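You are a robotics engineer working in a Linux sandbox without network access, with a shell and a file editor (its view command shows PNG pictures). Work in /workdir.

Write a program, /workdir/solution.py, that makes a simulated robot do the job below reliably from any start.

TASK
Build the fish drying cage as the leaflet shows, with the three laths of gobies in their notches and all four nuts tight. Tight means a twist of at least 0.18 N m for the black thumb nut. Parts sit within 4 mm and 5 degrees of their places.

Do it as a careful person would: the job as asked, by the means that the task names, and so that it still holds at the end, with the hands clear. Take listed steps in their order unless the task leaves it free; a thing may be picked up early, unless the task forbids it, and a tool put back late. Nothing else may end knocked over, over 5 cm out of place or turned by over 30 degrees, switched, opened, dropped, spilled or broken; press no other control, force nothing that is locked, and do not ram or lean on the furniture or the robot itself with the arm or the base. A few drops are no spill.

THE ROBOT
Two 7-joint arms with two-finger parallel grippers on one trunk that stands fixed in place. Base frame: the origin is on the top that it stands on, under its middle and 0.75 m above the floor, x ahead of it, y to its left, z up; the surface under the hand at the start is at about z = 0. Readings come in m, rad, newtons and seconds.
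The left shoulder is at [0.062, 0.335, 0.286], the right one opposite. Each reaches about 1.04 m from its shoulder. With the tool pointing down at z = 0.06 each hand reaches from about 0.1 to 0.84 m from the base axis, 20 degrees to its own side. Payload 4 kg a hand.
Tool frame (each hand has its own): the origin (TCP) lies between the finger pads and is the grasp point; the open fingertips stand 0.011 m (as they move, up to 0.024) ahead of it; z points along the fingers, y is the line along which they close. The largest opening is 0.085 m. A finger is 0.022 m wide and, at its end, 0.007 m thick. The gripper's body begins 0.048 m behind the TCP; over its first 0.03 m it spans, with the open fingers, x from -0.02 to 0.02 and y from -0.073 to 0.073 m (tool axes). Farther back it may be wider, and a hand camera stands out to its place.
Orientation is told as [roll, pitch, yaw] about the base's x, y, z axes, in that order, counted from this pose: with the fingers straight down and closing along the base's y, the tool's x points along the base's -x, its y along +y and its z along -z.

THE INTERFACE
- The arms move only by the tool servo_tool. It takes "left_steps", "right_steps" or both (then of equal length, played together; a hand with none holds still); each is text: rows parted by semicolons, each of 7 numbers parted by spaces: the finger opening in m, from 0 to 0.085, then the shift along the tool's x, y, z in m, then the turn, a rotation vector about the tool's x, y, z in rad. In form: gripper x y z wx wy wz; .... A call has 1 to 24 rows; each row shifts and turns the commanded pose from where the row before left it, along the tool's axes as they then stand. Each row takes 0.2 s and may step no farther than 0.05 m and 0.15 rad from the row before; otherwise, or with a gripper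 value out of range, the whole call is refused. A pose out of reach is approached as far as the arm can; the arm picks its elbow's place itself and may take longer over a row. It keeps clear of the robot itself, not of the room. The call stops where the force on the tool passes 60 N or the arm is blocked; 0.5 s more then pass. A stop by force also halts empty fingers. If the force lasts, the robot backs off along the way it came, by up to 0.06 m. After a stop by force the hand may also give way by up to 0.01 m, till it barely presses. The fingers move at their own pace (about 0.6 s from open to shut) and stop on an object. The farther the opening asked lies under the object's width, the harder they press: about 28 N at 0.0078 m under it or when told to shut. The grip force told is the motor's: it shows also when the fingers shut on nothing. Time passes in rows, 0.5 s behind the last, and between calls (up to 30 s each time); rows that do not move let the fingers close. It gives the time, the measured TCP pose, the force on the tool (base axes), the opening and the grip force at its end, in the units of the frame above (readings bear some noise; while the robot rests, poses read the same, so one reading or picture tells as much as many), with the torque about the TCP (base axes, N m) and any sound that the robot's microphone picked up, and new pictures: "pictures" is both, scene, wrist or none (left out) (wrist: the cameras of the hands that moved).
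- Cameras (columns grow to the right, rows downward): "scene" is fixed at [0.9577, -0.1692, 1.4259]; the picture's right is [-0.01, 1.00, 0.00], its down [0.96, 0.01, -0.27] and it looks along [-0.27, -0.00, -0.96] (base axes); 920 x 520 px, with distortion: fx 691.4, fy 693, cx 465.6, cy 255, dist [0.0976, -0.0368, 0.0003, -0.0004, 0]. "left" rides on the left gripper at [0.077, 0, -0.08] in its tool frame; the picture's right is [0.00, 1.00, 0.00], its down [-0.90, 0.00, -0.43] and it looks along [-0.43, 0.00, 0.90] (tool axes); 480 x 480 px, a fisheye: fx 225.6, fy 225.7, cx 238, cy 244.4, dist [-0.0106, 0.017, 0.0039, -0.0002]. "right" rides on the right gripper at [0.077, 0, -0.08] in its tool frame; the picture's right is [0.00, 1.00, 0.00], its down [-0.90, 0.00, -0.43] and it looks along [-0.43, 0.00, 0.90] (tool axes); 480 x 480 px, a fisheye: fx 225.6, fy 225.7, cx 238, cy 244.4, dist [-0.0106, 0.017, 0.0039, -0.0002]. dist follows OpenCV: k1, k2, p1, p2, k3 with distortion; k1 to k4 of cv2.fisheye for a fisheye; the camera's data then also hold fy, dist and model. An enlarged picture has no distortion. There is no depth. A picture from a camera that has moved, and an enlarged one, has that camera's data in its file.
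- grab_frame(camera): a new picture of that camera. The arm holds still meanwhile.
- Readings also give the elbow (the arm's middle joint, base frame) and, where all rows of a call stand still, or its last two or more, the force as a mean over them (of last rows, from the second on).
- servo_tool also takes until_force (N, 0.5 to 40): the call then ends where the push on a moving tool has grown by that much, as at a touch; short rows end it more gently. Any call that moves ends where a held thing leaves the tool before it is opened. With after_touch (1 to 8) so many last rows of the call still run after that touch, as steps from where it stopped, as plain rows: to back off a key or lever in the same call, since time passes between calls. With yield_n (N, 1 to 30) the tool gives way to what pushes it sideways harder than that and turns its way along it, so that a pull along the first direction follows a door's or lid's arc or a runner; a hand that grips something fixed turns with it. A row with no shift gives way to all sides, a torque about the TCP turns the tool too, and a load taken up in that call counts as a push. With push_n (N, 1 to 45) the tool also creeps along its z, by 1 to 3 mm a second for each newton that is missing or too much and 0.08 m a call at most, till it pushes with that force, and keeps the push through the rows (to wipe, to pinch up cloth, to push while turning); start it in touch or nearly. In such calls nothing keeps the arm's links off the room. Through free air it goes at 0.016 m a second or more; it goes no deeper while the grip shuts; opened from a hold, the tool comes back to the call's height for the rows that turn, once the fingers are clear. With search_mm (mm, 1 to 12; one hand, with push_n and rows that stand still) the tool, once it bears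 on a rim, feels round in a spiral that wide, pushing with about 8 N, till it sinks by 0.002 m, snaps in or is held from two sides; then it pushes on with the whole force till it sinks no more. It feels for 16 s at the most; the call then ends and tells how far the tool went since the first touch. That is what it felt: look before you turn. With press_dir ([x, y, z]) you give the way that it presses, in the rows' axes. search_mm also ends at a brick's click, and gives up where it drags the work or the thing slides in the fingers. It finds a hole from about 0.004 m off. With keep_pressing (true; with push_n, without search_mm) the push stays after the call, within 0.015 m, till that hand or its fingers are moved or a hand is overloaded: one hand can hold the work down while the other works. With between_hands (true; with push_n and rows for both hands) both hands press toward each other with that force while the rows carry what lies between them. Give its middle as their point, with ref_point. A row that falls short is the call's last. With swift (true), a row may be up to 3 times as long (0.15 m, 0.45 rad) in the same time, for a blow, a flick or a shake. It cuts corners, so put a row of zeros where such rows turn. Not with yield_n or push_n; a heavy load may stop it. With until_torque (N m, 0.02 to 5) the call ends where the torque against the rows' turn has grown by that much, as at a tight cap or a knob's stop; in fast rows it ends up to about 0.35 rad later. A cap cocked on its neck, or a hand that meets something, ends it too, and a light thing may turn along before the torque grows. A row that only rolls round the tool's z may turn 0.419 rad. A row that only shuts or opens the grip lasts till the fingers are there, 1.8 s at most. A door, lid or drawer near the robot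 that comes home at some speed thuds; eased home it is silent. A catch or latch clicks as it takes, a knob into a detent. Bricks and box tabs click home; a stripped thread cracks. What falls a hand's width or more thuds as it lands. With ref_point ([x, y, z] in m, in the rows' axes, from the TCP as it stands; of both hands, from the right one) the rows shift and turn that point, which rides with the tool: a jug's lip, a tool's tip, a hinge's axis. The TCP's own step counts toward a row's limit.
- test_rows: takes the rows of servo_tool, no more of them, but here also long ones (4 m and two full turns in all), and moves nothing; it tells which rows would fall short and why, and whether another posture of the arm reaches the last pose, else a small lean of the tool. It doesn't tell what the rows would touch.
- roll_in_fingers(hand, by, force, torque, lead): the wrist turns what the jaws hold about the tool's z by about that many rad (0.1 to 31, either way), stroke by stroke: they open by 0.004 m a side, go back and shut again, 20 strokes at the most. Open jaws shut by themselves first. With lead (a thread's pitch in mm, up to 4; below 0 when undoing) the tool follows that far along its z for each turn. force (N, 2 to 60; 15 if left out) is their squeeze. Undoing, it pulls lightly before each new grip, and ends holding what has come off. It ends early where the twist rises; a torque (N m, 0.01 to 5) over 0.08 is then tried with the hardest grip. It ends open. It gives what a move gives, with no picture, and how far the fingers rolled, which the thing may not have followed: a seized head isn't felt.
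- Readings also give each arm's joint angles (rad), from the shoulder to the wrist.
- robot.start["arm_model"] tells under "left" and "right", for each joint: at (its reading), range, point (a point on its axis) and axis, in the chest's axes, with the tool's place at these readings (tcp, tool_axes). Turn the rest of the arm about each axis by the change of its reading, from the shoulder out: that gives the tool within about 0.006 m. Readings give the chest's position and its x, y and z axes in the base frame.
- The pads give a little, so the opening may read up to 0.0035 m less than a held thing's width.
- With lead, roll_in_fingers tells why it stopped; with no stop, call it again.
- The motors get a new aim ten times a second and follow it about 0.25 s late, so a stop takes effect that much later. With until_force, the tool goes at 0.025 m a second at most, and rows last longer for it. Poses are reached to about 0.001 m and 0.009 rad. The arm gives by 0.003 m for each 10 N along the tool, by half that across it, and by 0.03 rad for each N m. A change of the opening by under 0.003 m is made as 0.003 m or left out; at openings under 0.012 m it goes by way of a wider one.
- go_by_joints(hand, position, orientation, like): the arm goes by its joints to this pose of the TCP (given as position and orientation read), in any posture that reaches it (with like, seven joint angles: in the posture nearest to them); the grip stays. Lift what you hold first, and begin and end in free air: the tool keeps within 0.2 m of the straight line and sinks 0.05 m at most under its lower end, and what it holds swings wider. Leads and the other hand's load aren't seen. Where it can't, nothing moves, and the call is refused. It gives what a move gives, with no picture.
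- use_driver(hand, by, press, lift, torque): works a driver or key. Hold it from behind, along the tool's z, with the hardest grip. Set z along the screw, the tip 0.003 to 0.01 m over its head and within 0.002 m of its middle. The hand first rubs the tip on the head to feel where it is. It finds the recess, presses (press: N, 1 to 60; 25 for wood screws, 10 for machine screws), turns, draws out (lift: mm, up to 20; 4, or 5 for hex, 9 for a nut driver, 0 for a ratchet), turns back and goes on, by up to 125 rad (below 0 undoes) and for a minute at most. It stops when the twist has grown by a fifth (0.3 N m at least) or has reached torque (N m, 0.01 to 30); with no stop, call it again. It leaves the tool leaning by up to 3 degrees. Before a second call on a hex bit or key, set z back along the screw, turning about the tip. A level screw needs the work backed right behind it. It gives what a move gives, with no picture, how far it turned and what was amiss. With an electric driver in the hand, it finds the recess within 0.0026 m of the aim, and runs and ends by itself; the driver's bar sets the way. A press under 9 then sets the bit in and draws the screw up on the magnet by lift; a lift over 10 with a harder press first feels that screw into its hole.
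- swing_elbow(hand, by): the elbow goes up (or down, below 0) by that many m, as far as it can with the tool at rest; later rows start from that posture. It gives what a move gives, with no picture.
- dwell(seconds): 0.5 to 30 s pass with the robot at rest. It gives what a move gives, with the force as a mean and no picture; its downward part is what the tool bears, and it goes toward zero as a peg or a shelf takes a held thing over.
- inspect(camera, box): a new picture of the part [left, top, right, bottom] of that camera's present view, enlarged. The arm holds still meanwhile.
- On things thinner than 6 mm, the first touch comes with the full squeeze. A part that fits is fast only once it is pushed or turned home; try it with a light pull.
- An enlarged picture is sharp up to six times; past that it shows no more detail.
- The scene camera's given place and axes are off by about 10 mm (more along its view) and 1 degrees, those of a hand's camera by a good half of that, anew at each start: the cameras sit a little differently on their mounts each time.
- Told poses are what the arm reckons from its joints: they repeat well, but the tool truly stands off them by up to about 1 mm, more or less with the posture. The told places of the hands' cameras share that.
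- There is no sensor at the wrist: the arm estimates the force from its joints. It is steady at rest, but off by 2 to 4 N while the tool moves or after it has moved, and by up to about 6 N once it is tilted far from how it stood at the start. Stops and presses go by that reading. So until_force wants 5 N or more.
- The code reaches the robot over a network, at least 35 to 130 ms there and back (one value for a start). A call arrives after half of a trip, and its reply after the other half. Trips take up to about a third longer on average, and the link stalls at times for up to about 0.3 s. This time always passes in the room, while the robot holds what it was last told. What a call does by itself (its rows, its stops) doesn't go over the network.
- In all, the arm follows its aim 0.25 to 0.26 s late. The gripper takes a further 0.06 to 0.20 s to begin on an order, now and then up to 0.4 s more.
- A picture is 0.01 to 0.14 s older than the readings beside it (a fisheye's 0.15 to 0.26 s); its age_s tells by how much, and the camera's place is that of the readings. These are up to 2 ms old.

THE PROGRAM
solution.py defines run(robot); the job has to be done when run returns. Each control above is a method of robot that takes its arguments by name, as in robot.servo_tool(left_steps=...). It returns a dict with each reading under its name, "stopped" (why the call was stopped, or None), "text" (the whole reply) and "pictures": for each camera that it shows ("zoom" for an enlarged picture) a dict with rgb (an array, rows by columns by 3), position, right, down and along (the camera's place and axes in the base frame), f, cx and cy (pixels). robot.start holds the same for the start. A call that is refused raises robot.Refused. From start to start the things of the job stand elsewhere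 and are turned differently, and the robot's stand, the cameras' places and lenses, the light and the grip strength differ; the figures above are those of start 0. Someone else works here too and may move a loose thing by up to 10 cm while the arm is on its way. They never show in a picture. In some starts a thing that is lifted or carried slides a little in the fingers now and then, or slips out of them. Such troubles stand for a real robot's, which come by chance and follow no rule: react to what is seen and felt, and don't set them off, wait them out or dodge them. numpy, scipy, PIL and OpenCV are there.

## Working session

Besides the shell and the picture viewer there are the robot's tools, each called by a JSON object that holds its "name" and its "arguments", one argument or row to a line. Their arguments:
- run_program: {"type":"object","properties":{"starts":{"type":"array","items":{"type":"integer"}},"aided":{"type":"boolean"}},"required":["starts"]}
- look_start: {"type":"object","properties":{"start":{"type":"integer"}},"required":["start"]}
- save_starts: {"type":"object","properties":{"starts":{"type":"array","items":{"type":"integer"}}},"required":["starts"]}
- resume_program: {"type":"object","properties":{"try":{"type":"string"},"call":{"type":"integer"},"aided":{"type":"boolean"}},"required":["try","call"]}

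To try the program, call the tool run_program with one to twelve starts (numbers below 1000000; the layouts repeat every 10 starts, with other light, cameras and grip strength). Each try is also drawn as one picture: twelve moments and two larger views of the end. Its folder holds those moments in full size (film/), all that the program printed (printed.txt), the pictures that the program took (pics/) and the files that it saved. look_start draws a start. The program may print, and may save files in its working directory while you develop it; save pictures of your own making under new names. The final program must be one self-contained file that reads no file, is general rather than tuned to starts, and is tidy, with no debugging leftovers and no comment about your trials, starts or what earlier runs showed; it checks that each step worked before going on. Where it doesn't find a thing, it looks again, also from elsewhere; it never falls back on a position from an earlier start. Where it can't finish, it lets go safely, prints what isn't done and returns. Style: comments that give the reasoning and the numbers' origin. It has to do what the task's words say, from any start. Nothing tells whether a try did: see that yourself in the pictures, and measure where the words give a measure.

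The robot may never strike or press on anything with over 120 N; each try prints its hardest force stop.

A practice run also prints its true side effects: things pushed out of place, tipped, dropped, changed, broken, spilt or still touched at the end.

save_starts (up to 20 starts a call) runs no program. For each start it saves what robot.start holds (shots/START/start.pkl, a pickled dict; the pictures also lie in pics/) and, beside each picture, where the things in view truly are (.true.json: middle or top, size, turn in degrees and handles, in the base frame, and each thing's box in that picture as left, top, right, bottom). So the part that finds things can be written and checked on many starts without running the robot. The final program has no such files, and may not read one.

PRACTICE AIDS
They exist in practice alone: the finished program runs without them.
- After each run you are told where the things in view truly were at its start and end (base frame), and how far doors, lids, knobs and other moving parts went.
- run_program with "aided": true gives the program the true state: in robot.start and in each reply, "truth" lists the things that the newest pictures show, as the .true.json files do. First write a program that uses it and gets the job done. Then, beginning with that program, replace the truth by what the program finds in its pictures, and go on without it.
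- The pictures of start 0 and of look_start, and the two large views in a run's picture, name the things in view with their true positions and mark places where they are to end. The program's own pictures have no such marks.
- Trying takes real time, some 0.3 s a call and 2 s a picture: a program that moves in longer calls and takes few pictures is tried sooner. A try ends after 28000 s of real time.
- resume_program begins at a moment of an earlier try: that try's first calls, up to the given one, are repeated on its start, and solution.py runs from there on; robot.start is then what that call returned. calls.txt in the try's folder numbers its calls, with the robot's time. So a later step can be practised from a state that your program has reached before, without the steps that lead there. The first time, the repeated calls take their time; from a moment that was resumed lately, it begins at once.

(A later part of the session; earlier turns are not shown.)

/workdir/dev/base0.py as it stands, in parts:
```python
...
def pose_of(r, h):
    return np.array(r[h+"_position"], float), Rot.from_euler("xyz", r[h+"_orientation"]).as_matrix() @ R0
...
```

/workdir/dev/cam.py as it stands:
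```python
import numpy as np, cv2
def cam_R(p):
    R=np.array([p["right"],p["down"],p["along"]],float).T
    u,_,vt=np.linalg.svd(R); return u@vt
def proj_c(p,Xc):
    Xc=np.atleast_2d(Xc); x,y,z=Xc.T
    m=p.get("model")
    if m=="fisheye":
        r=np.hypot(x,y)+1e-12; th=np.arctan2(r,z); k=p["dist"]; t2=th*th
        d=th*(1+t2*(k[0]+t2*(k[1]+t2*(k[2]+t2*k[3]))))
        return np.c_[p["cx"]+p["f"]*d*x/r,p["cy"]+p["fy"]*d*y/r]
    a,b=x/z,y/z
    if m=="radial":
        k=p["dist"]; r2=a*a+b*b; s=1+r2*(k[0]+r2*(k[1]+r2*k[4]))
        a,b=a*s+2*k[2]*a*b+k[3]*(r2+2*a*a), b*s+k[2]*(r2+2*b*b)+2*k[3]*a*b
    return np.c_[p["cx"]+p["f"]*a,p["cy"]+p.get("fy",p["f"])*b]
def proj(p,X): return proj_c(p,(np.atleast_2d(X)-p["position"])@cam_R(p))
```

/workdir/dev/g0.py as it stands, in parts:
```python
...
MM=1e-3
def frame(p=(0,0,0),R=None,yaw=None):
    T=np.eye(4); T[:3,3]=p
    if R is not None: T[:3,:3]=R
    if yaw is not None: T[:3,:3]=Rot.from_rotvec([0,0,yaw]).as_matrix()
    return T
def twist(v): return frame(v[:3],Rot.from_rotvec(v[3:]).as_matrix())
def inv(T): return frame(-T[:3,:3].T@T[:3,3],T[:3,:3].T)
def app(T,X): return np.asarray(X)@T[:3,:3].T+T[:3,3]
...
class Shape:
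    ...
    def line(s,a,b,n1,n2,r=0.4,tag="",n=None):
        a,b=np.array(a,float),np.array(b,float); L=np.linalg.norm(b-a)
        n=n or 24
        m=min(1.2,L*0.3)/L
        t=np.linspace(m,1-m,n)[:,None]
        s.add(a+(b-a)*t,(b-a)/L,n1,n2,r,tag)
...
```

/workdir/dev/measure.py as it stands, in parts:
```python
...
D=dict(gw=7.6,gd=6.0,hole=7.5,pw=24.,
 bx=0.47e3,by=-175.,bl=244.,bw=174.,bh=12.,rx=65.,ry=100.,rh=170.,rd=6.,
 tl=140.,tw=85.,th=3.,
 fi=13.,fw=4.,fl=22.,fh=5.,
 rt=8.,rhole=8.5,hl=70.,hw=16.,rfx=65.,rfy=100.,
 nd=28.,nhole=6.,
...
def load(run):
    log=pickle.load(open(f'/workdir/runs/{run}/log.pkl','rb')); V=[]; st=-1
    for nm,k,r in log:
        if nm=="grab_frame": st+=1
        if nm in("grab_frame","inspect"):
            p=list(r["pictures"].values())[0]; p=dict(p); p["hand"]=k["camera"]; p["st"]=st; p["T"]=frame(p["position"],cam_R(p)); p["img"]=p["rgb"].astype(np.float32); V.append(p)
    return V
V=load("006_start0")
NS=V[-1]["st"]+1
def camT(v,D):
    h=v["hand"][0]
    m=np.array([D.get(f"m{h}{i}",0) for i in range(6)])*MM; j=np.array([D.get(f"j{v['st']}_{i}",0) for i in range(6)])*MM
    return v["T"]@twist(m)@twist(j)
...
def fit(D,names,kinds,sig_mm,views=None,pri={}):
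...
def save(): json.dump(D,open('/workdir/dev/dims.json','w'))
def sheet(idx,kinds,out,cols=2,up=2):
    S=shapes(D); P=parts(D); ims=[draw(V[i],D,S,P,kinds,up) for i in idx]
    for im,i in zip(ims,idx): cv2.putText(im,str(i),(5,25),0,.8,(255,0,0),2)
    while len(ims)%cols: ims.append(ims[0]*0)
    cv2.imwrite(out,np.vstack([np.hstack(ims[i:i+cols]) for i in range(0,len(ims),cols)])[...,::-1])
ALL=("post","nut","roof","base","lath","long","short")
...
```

View /tmp/a.png

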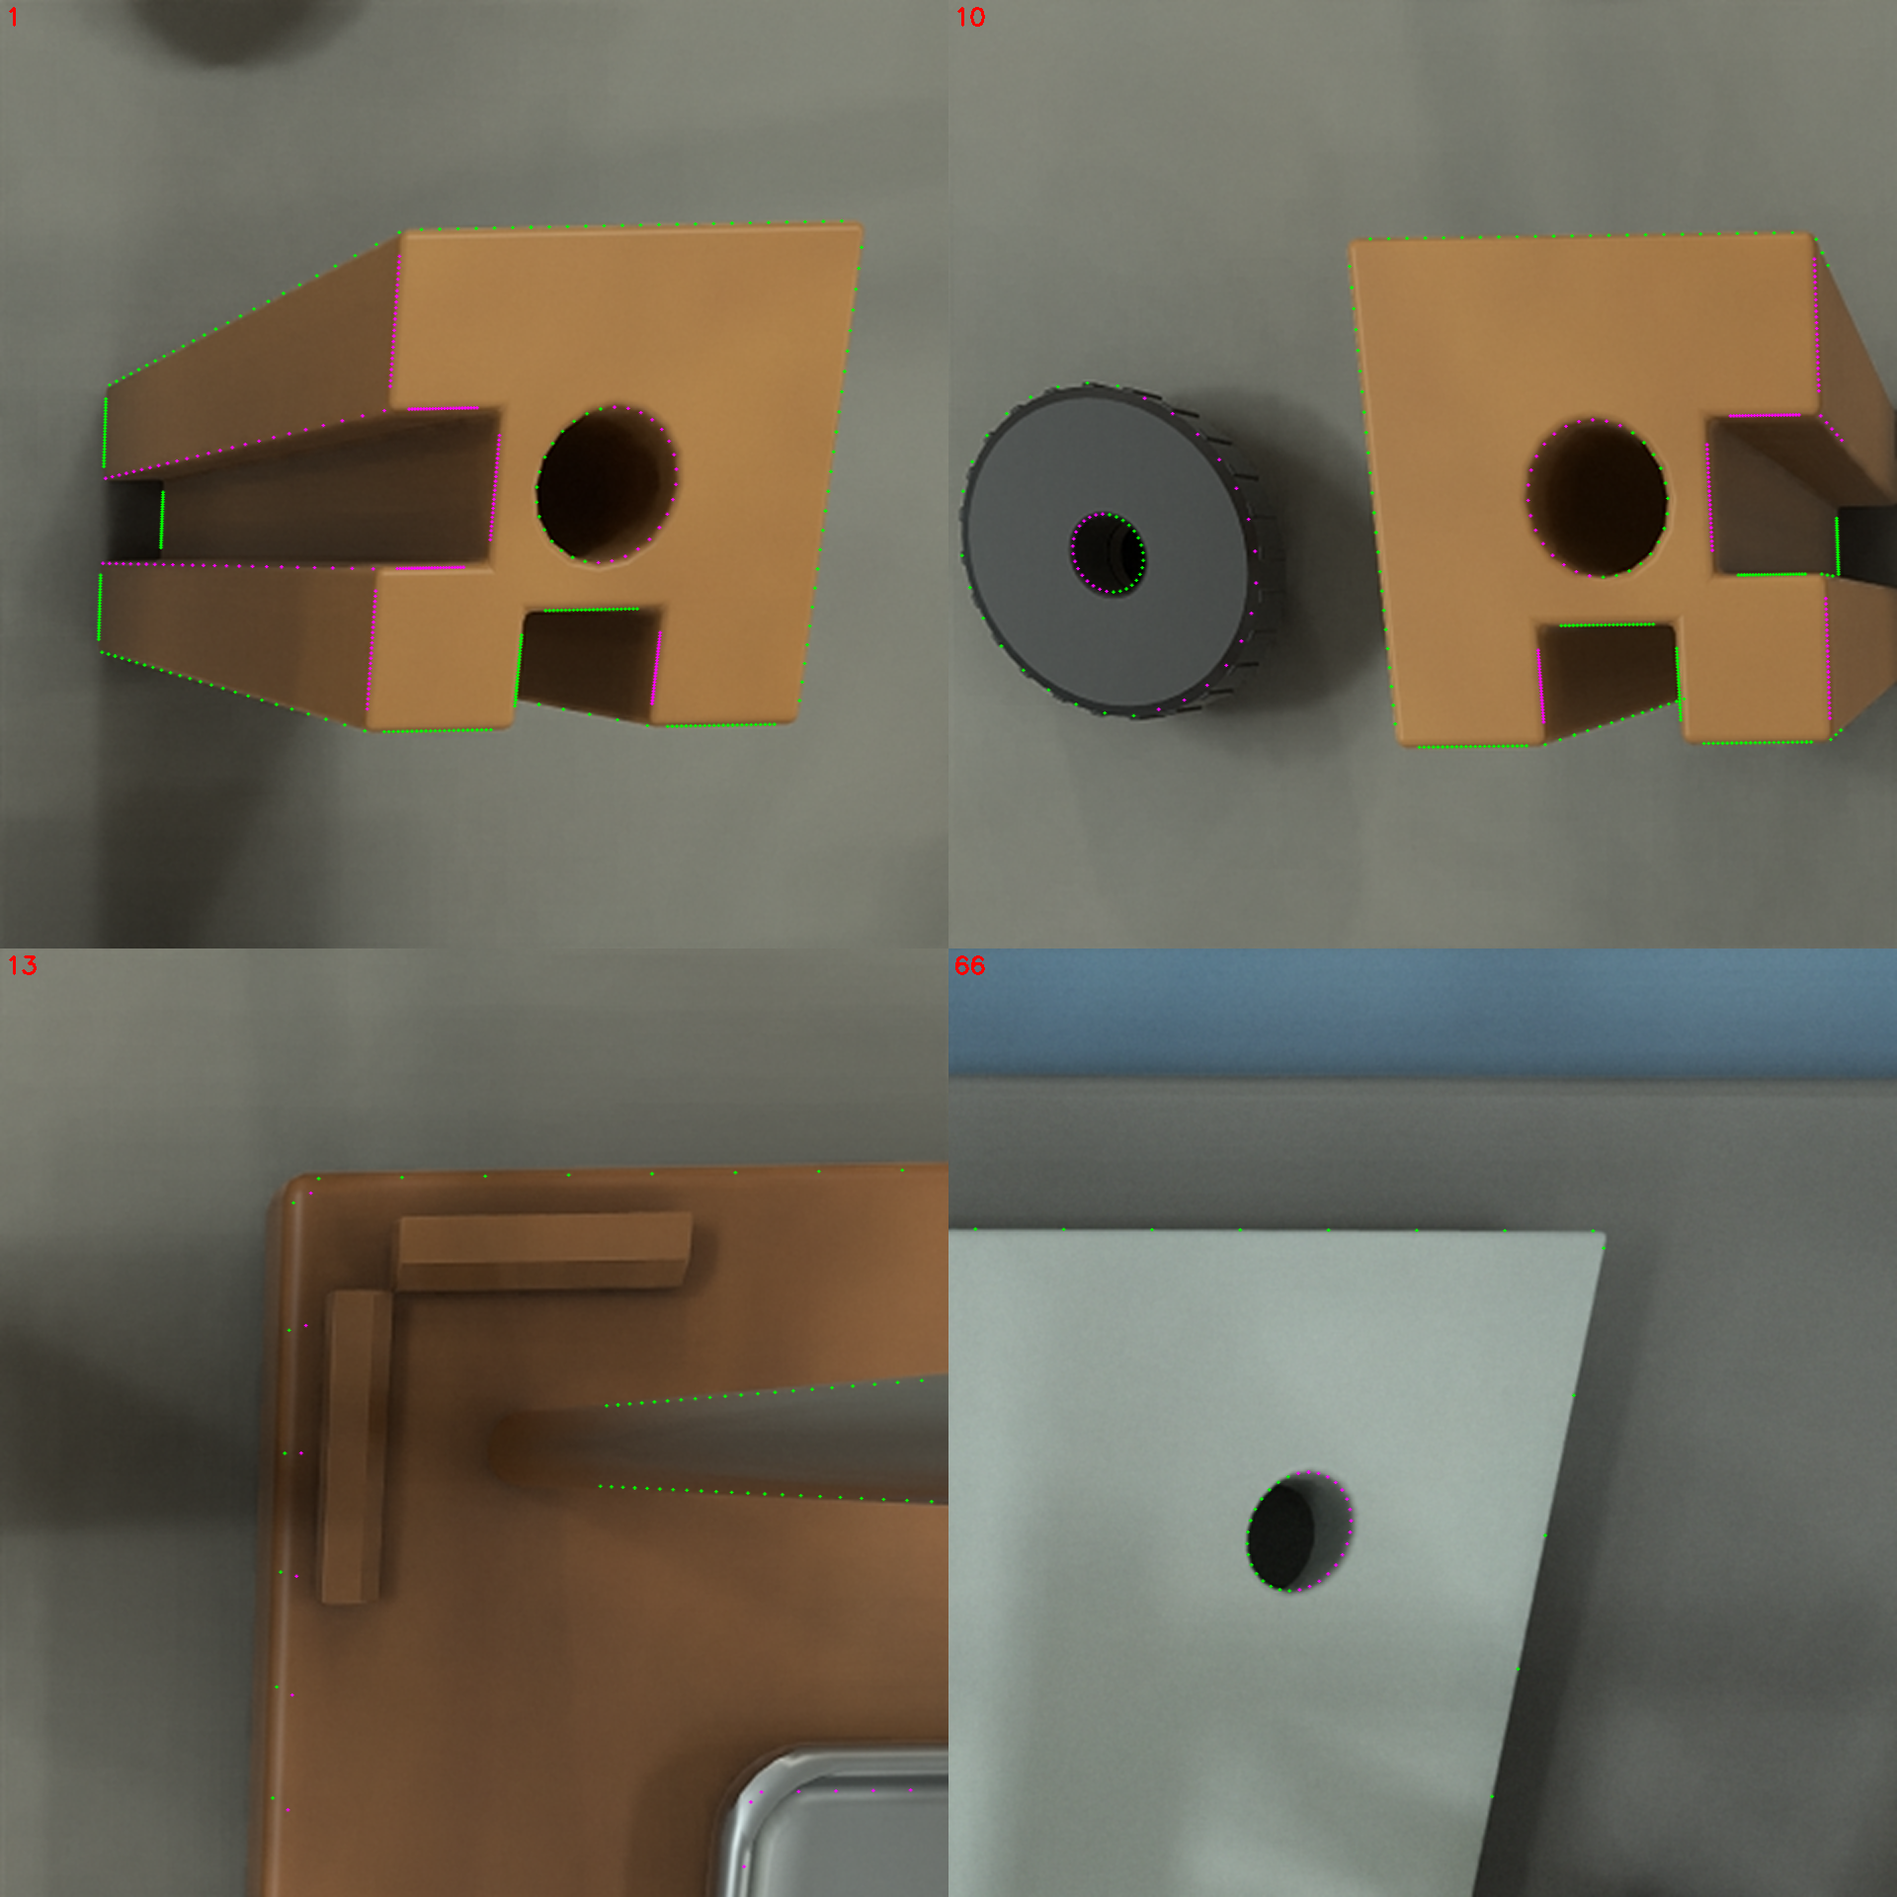

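```bash
cd /workdir/dev; cat > m4.py <<'EOF'
from measure import *
mounts=[f"m{h}{i}" for h in "lr" for i in range(6)]
jit=[f"j{s}_{i}" for s in range(NS) for i in range(6)]
D.update(bx=473.,bh=20.,rh=178.3,tl=150.,tw=90.,th=2.,px0=-0.0)
dims=["bx","by","bl","bw","bh","rx","ry","rh","rd","tl","tw","th"]
for sg in (1.5,1,.6):
    fit(D,dims,("base",),sg); print({k:round(D[k],2) for k in dims})
dims2=[f"px{i}" for i in range(4)]+[f"pa{i}" for i in range(4)]
for sg in (2,1.5,1):
    fit(D,dims2,("long","short"),sg); print({k:round(D[k],2) for k in dims2})
dims3=["fr","frt","frtl","frb","nw","ndp","nsp"]
for sg in (2,1.5,1):
    fit(D,dims3+dims2,("long","short"),sg); print({k:round(D[k],2) for k in dims3})
dims4=["ll","lw","lh","kl","kh","lz"]
for sg in (2,1.5,1):
    fit(D,dims4,("lath",),sg); print({k:round(D[k],2) for k in dims4})
save()
sheet([29,31,39,42,57,61],ALL,"/tmp/a.png",cols=3,up=1.4)
EOF
time python3 m4.py
```

```text
n 6806 med px 0.485 med mm 0.528
{'bx': 473.02, 'by': -174.96, 'bl': 243.88, 'bw': 173.44, 'bh': 19.64, 'rx': 64.94, 'ry': 100.01, 'rh': 178.21, 'rd': 5.98, 'tl': 149.7, 'tw': 89.89, 'th': 2.26}
n 6791 med px 0.476 med mm 0.521
{'bx': 472.99, 'by': -174.98, 'bl': 243.85, 'bw': 173.41, 'bh': 19.66, 'rx': 64.96, 'ry': 100.01, 'rh': 178.19, 'rd': 6.03, 'tl': 149.64, 'tw': 89.65, 'th': 1.99}
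n 6777 med px 0.456 med mm 0.51
{'bx': 472.97, 'by': -175.01, 'bl': 243.78, 'bw': 173.39, 'bh': 19.68, 'rx': 64.99, 'ry': 100.01, 'rh': 178.2, 'rd': 6.06, 'tl': 149.72, 'tw': 89.28, 'th': 1.64}
n 18808 med px 0.577 med mm 0.518
{'px0': 0.21, 'px1': -0.07, 'px2': 0.09, 'px3': 0.26, 'pa0': 54.31, 'pa1': 58.24, 'pa2': 25.01, 'pa3': 22.72}
n 18571 med px 0.539 med mm 0.465
{'px0': -0.35, 'px1': -0.45, 'px2': -0.09, 'px3': 0.04, 'pa0': 58.17, 'pa1': 60.5, 'pa2': 26.82, 'pa3': 25.17}
n 18336 med px 0.518 med mm 0.455
{'px0': -0.45, 'px1': -0.5, 'px2': -0.12, 'px3': -0.01, 'pa0': 58.45, 'pa1': 60.71, 'pa2': 27.01, 'pa3': 25.54}
n 18795 med px 0.441 med mm 0.379
{'fr': 16.0, 'frt': 15.57, 'frtl': 24.33, 'frb': 14.22, 'nw': 10.67, 'ndp': 8.25, 'nsp': 44.57}
n 18729 med px 0.426 med mm 0.365
{'fr': 16.19, 'frt': 15.57, 'frtl': 24.43, 'frb': 15.21, 'nw': 10.74, 'ndp': 8.34, 'nsp': 44.38}
n 18540 med px 0.414 med mm 0.353
{'fr': 16.18, 'frt': 15.53, 'frtl': 24.4, 'frb': 15.44, 'nw': 10.78, 'ndp': 8.37, 'nsp': 44.24}
n 6015 med px 0.466 med mm 0.405
{'ll': 147.17, 'lw': 7.99, 'lh': 7.62, 'kl': 112.74, 'kh': 6.97, 'lz': 122.93}
n 5953 med px 0.45 med mm 0.397
{'ll': 147.17, 'lw': 8.05, 'lh': 7.55, 'kl': 113.78, 'kh': 6.93, 'lz': 122.92}
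n 5920 med px 0.447 med mm 0.386
{'ll': 147.18, 'lw': 8.03, 'lh': 7.51, 'kl': 115.52, 'kh': 6.98, 'lz': 122.94}
real	0m14.693s
user	0m14.123s
sys	0m0.653s
```

View /tmp/a.png

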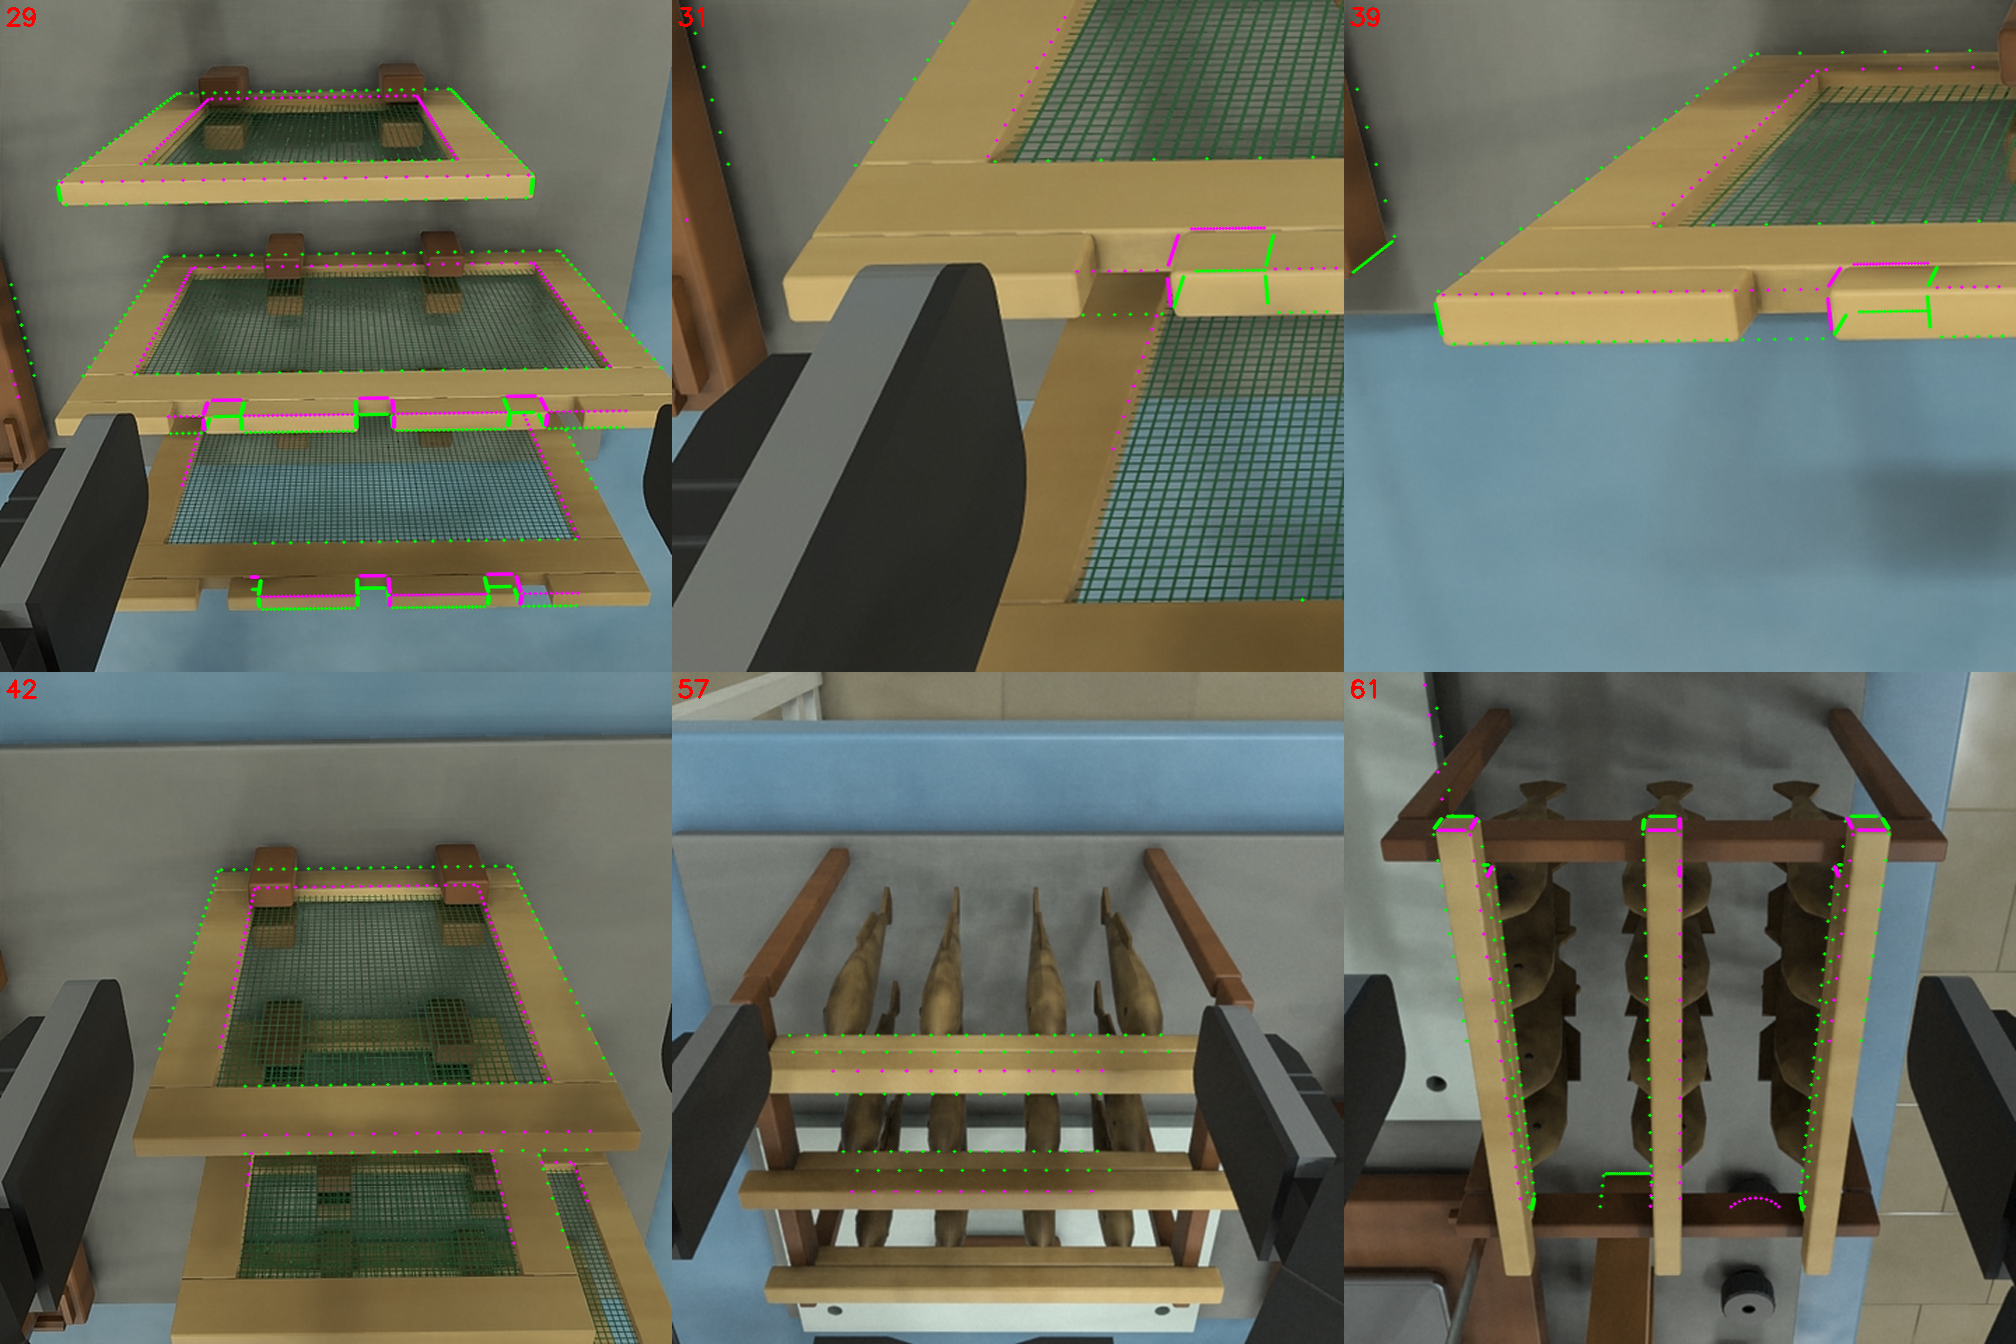

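```bash
cd /workdir/dev; cat > m5.py <<'EOF'
from measure import *
D.update(nsp=55.,nw=10.,frt=16.,frtl=24.,frb=16.,fr=16.,ndp=8.,kl=119.)
dims2=[f"px{i}" for i in range(4)]+[f"pa{i}" for i in range(4)]
dims3=["fr","frt","frtl","frb","nw","ndp","nsp","pl","ps","ph","pt"]
Z=[v for v in V if not v.get("model")]
for sg in (1,.7,.4):
    fit(D,dims3+dims2,("long","short"),sg,Z); print({k:round(D[k],2) for k in dims3})
dims4=["ll","lw","lh","kl","kh","lz"]
for sg in (1.5,1,.6):
    fit(D,dims4,("lath",),sg,Z); print({k:round(D[k],2) for k in dims4})
save()
# rectify views on planes with mm grid
def ortho(i,O,ex,ey,w,h,ppm):
    v=V[i]; C=camT(v,D); a,b=np.meshgrid(np.arange(w*ppm)/ppm-w/2,np.arange(h*ppm)/ppm-h/2)
    X=np.array(O)*MM+(a[...,None]*np.array(ex)+b[...,None]*np.array(ey))*MM
    uv=proj_c(v,app(inv(C),X.reshape(-1,3))).reshape(*a.shape,2).astype(np.float32)
    im=cv2.remap(v["rgb"],uv[...,0],uv[...,1],cv2.INTER_CUBIC)
    for k in range(-w//2//10*10,w//2+1,10):
        x=int((k+w/2)*ppm); cv2.line(im,(x,0),(x,12),(255,0,0),1); cv2.putText(im,str(k),(x+2,22),0,.35,(255,0,0))
    for k in range(-h//2//10*10,h//2+1,10):
        y=int((k+h/2)*ppm); cv2.line(im,(0,y),(12,y),(255,0,0),1); cv2.putText(im,str(k),(14,y+3),0,.35,(255,0,0))
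    return im
a=ortho(57,(634,110,63),(0,1,0),(0,0,-1),180,130,5)
b=ortho(57,(679,110,63),(0,1,0),(0,0,-1),180,130,5)
c=ortho(61,(630,110,115),(0,1,0),(1,0,0),180,130,5)
d=ortho(42,(645,-445,38),(0,1,0),(1,0,0),180,130,5)
cv2.imwrite("/tmp/a.png",np.vstack([np.hstack([a,b]),np.hstack([c,d])])[...,::-1])
EOF
time python3 m5.py
```

```text
n 10027 med px 0.346 med mm 0.224
{'fr': 16.01, 'frt': 15.74, 'frtl': 24.69, 'frb': 15.91, 'nw': 10.56, 'ndp': 8.85, 'nsp': 54.97, 'pl': 186.14, 'ps': 116.03, 'ph': 133.21, 'pt': 5.92}
n 9980 med px 0.342 med mm 0.222
{'fr': 15.97, 'frt': 15.69, 'frtl': 24.66, 'frb': 16.05, 'nw': 10.63, 'ndp': 8.89, 'nsp': 54.98, 'pl': 186.12, 'ps': 115.96, 'ph': 133.2, 'pt': 5.96}
n 9897 med px 0.32 med mm 0.212
{'fr': 15.86, 'frt': 15.65, 'frtl': 24.62, 'frb': 16.18, 'nw': 10.72, 'ndp': 8.9, 'nsp': 55.0, 'pl': 185.92, 'ps': 115.89, 'ph': 133.2, 'pt': 5.99}
n 1679 med px 0.599 med mm 0.33
{'ll': 146.95, 'lw': 7.93, 'lh': 7.93, 'kl': 120.39, 'kh': 6.93, 'lz': 123.34}
n 1669 med px 0.525 med mm 0.328
{'ll': 146.95, 'lw': 7.96, 'lh': 7.84, 'kl': 120.15, 'kh': 7.03, 'lz': 123.36}
n 1663 med px 0.491 med mm 0.319
{'ll': 146.99, 'lw': 8.05, 'lh': 7.65, 'kl': 119.83, 'kh': 7.18, 'lz': 123.37}
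real	0m6.226s
user	0m6.511s
sys	0m0.567s
```

View /tmp/a.png

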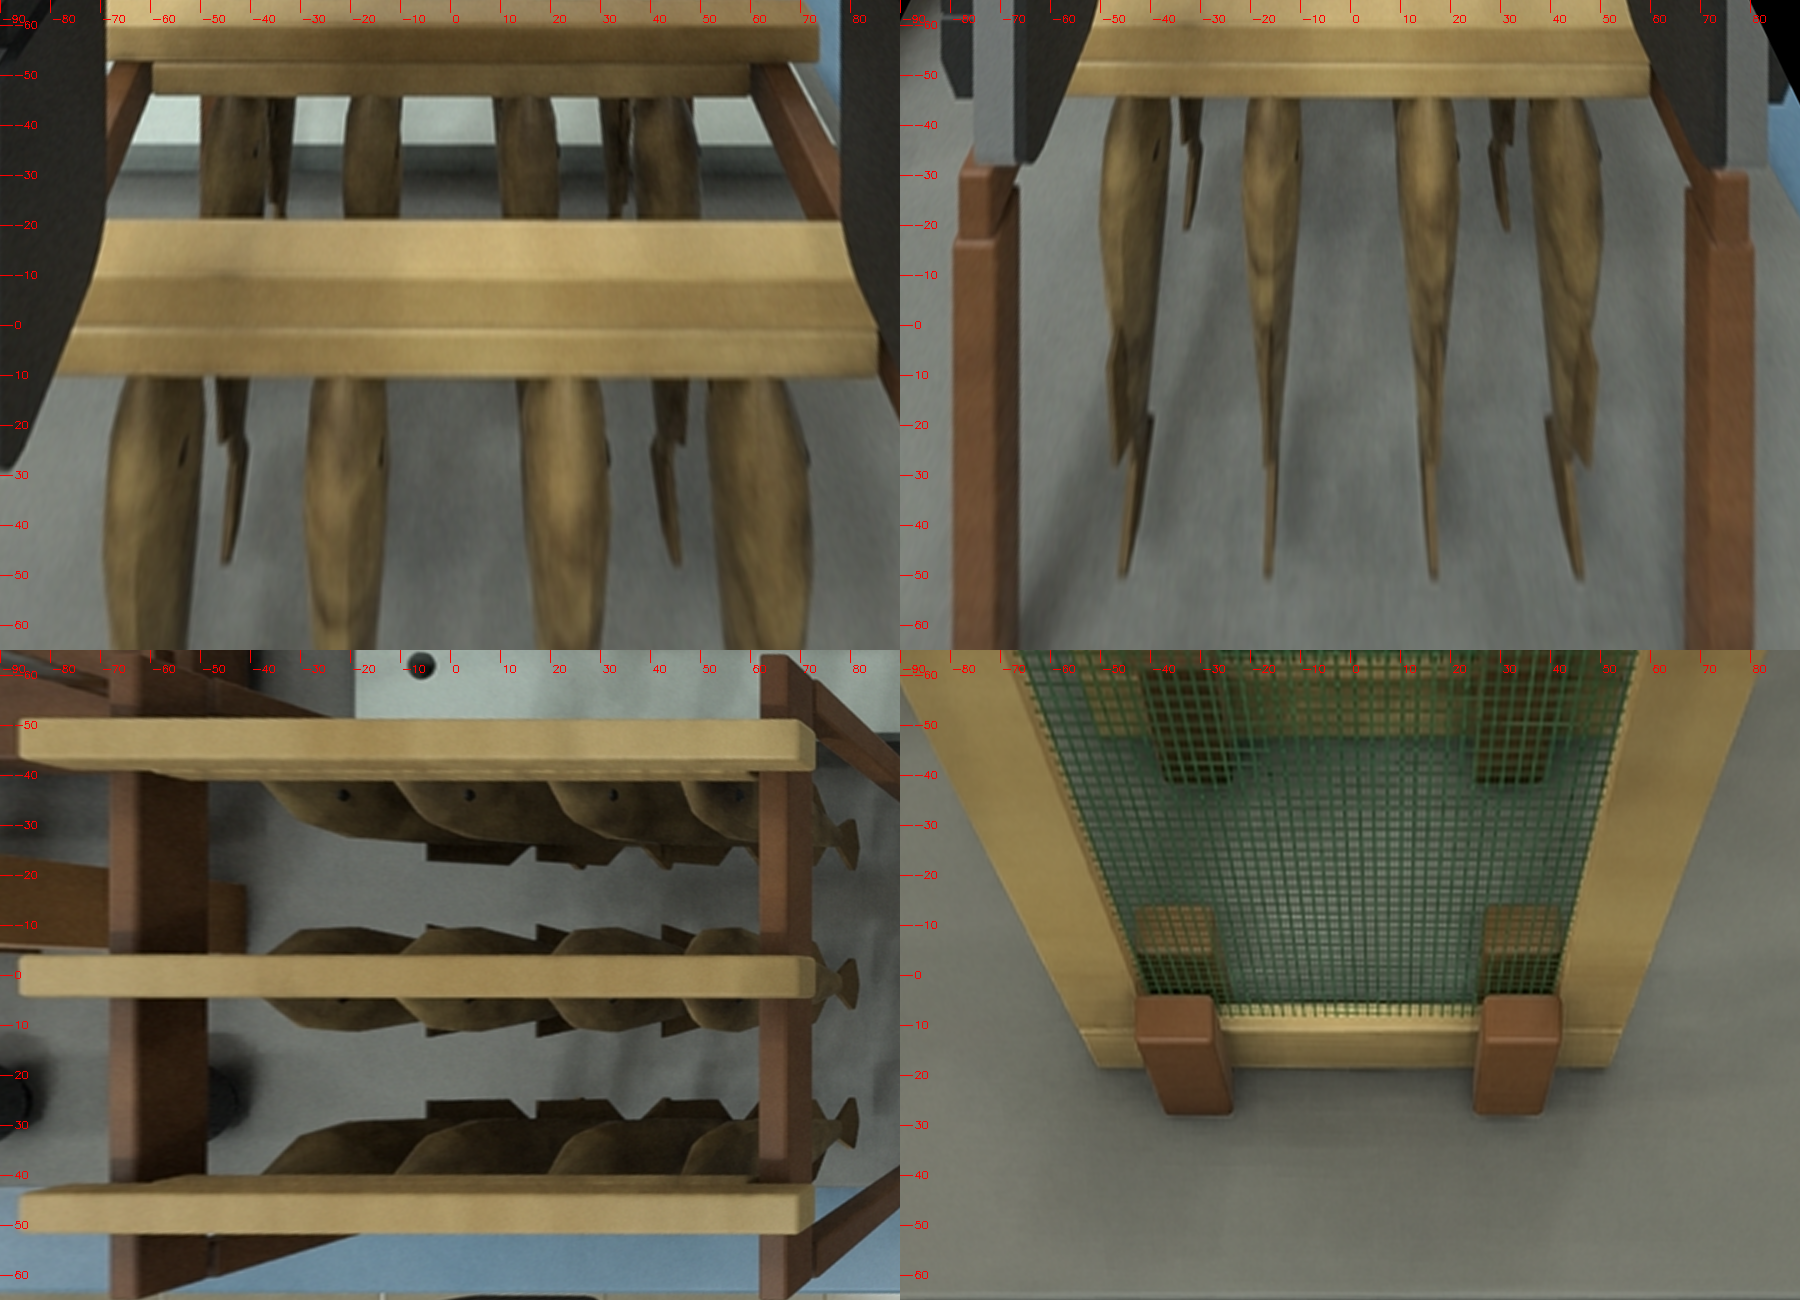

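```bash
cd /workdir/dev; cat > m6.py <<'EOF'
from measure import *
import pickle,glob
from base0 import pose_of
Ms=[]
for f in glob.glob('/workdir/shots/*/start.pkl'):
    s=pickle.load(open(f,'rb'))
    for h in ("left","right"):
        p,R=pose_of(s,h); c=s["pictures"][h]; M=inv(frame(p,R))@frame(c["position"],cam_R(c)); Ms.append(np.r_[M[:3,3]*1e3,M[:3,2],M[:3,0]])
print(np.mean(Ms,0).round(5),np.std(Ms,0).round(5))
a=np.arcsin(-np.mean(Ms,0)[3]); print(np.degrees(a)); c,s=np.cos(a),np.sin(a)
M=frame(np.mean(Ms,0)[:3]*MM,np.array([[0,1,0],[-c,0,-s],[-s,0,c]]).T)
def ortho(i,O,ex,ey,w,h,ppm):
    v=V[i]; C=M@twist(np.array([D[f"m{v['hand'][0]}{k}"] for k in range(6)])*MM); a,b=np.meshgrid(np.arange(w*ppm)/ppm-w/2,np.arange(h*ppm)/ppm-h/2)
    X=np.array(O)*MM+(a[...,None]*np.array(ex)+b[...,None]*np.array(ey))*MM
    uv=proj_c(v,app(inv(C),X.reshape(-1,3))).reshape(*a.shape,2).astype(np.float32)
    im=cv2.remap(v["rgb"],uv[...,0],uv[...,1],cv2.INTER_CUBIC); im=(255*(im/255)**0.6).astype(np.uint8)
    for k in range(-w//2//10*10,w//2+1,10):
        x=int((k+w/2)*ppm); cv2.line(im,(x,0),(x,12),(255,0,0),1); cv2.putText(im,str(k),(x+2,22),0,.35,(255,0,0))
    for k in range(-h//2//10*10,h//2+1,10):
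        y=int((k+h/2)*ppm); cv2.line(im,(0,y),(12,y),(255,0,0),1); cv2.putText(im,str(k),(14,y+3),0,.35,(255,0,0))
    return im
ims=[ortho(i,(11,0,-20),(0,1,0),(0,0,-1),160,80,6) for i in (0,54,42,57)]
ims2=[ortho(i,(0,y,-10),(1,0,0),(0,0,-1),40,60,12) for i,y in ((44,-42.6),(42,-42.6),(58,42.6),(57,42.6))]
cv2.imwrite("/tmp/a.png",np.vstack([np.hstack(ims[:2]),np.hstack(ims[2:]),np.hstack(ims2)])[...,::-1])
EOF
time python3 m6.py
```

```text
[ 7.690332e+01  2.035000e-02 -7.966242e+01 -4.303000e-01  5.000000e-05
  9.026800e-01  8.000000e-05  1.000000e+00 -1.000000e-05] [5.2887e-01 3.2163e-01 2.4453e-01 1.0300e-03 9.6000e-04 4.9000e-04
 8.3000e-04 0.0000e+00 9.2000e-04]
25.486888233749365
real	0m1.918s
user	0m1.903s
sys	0m0.584s
```

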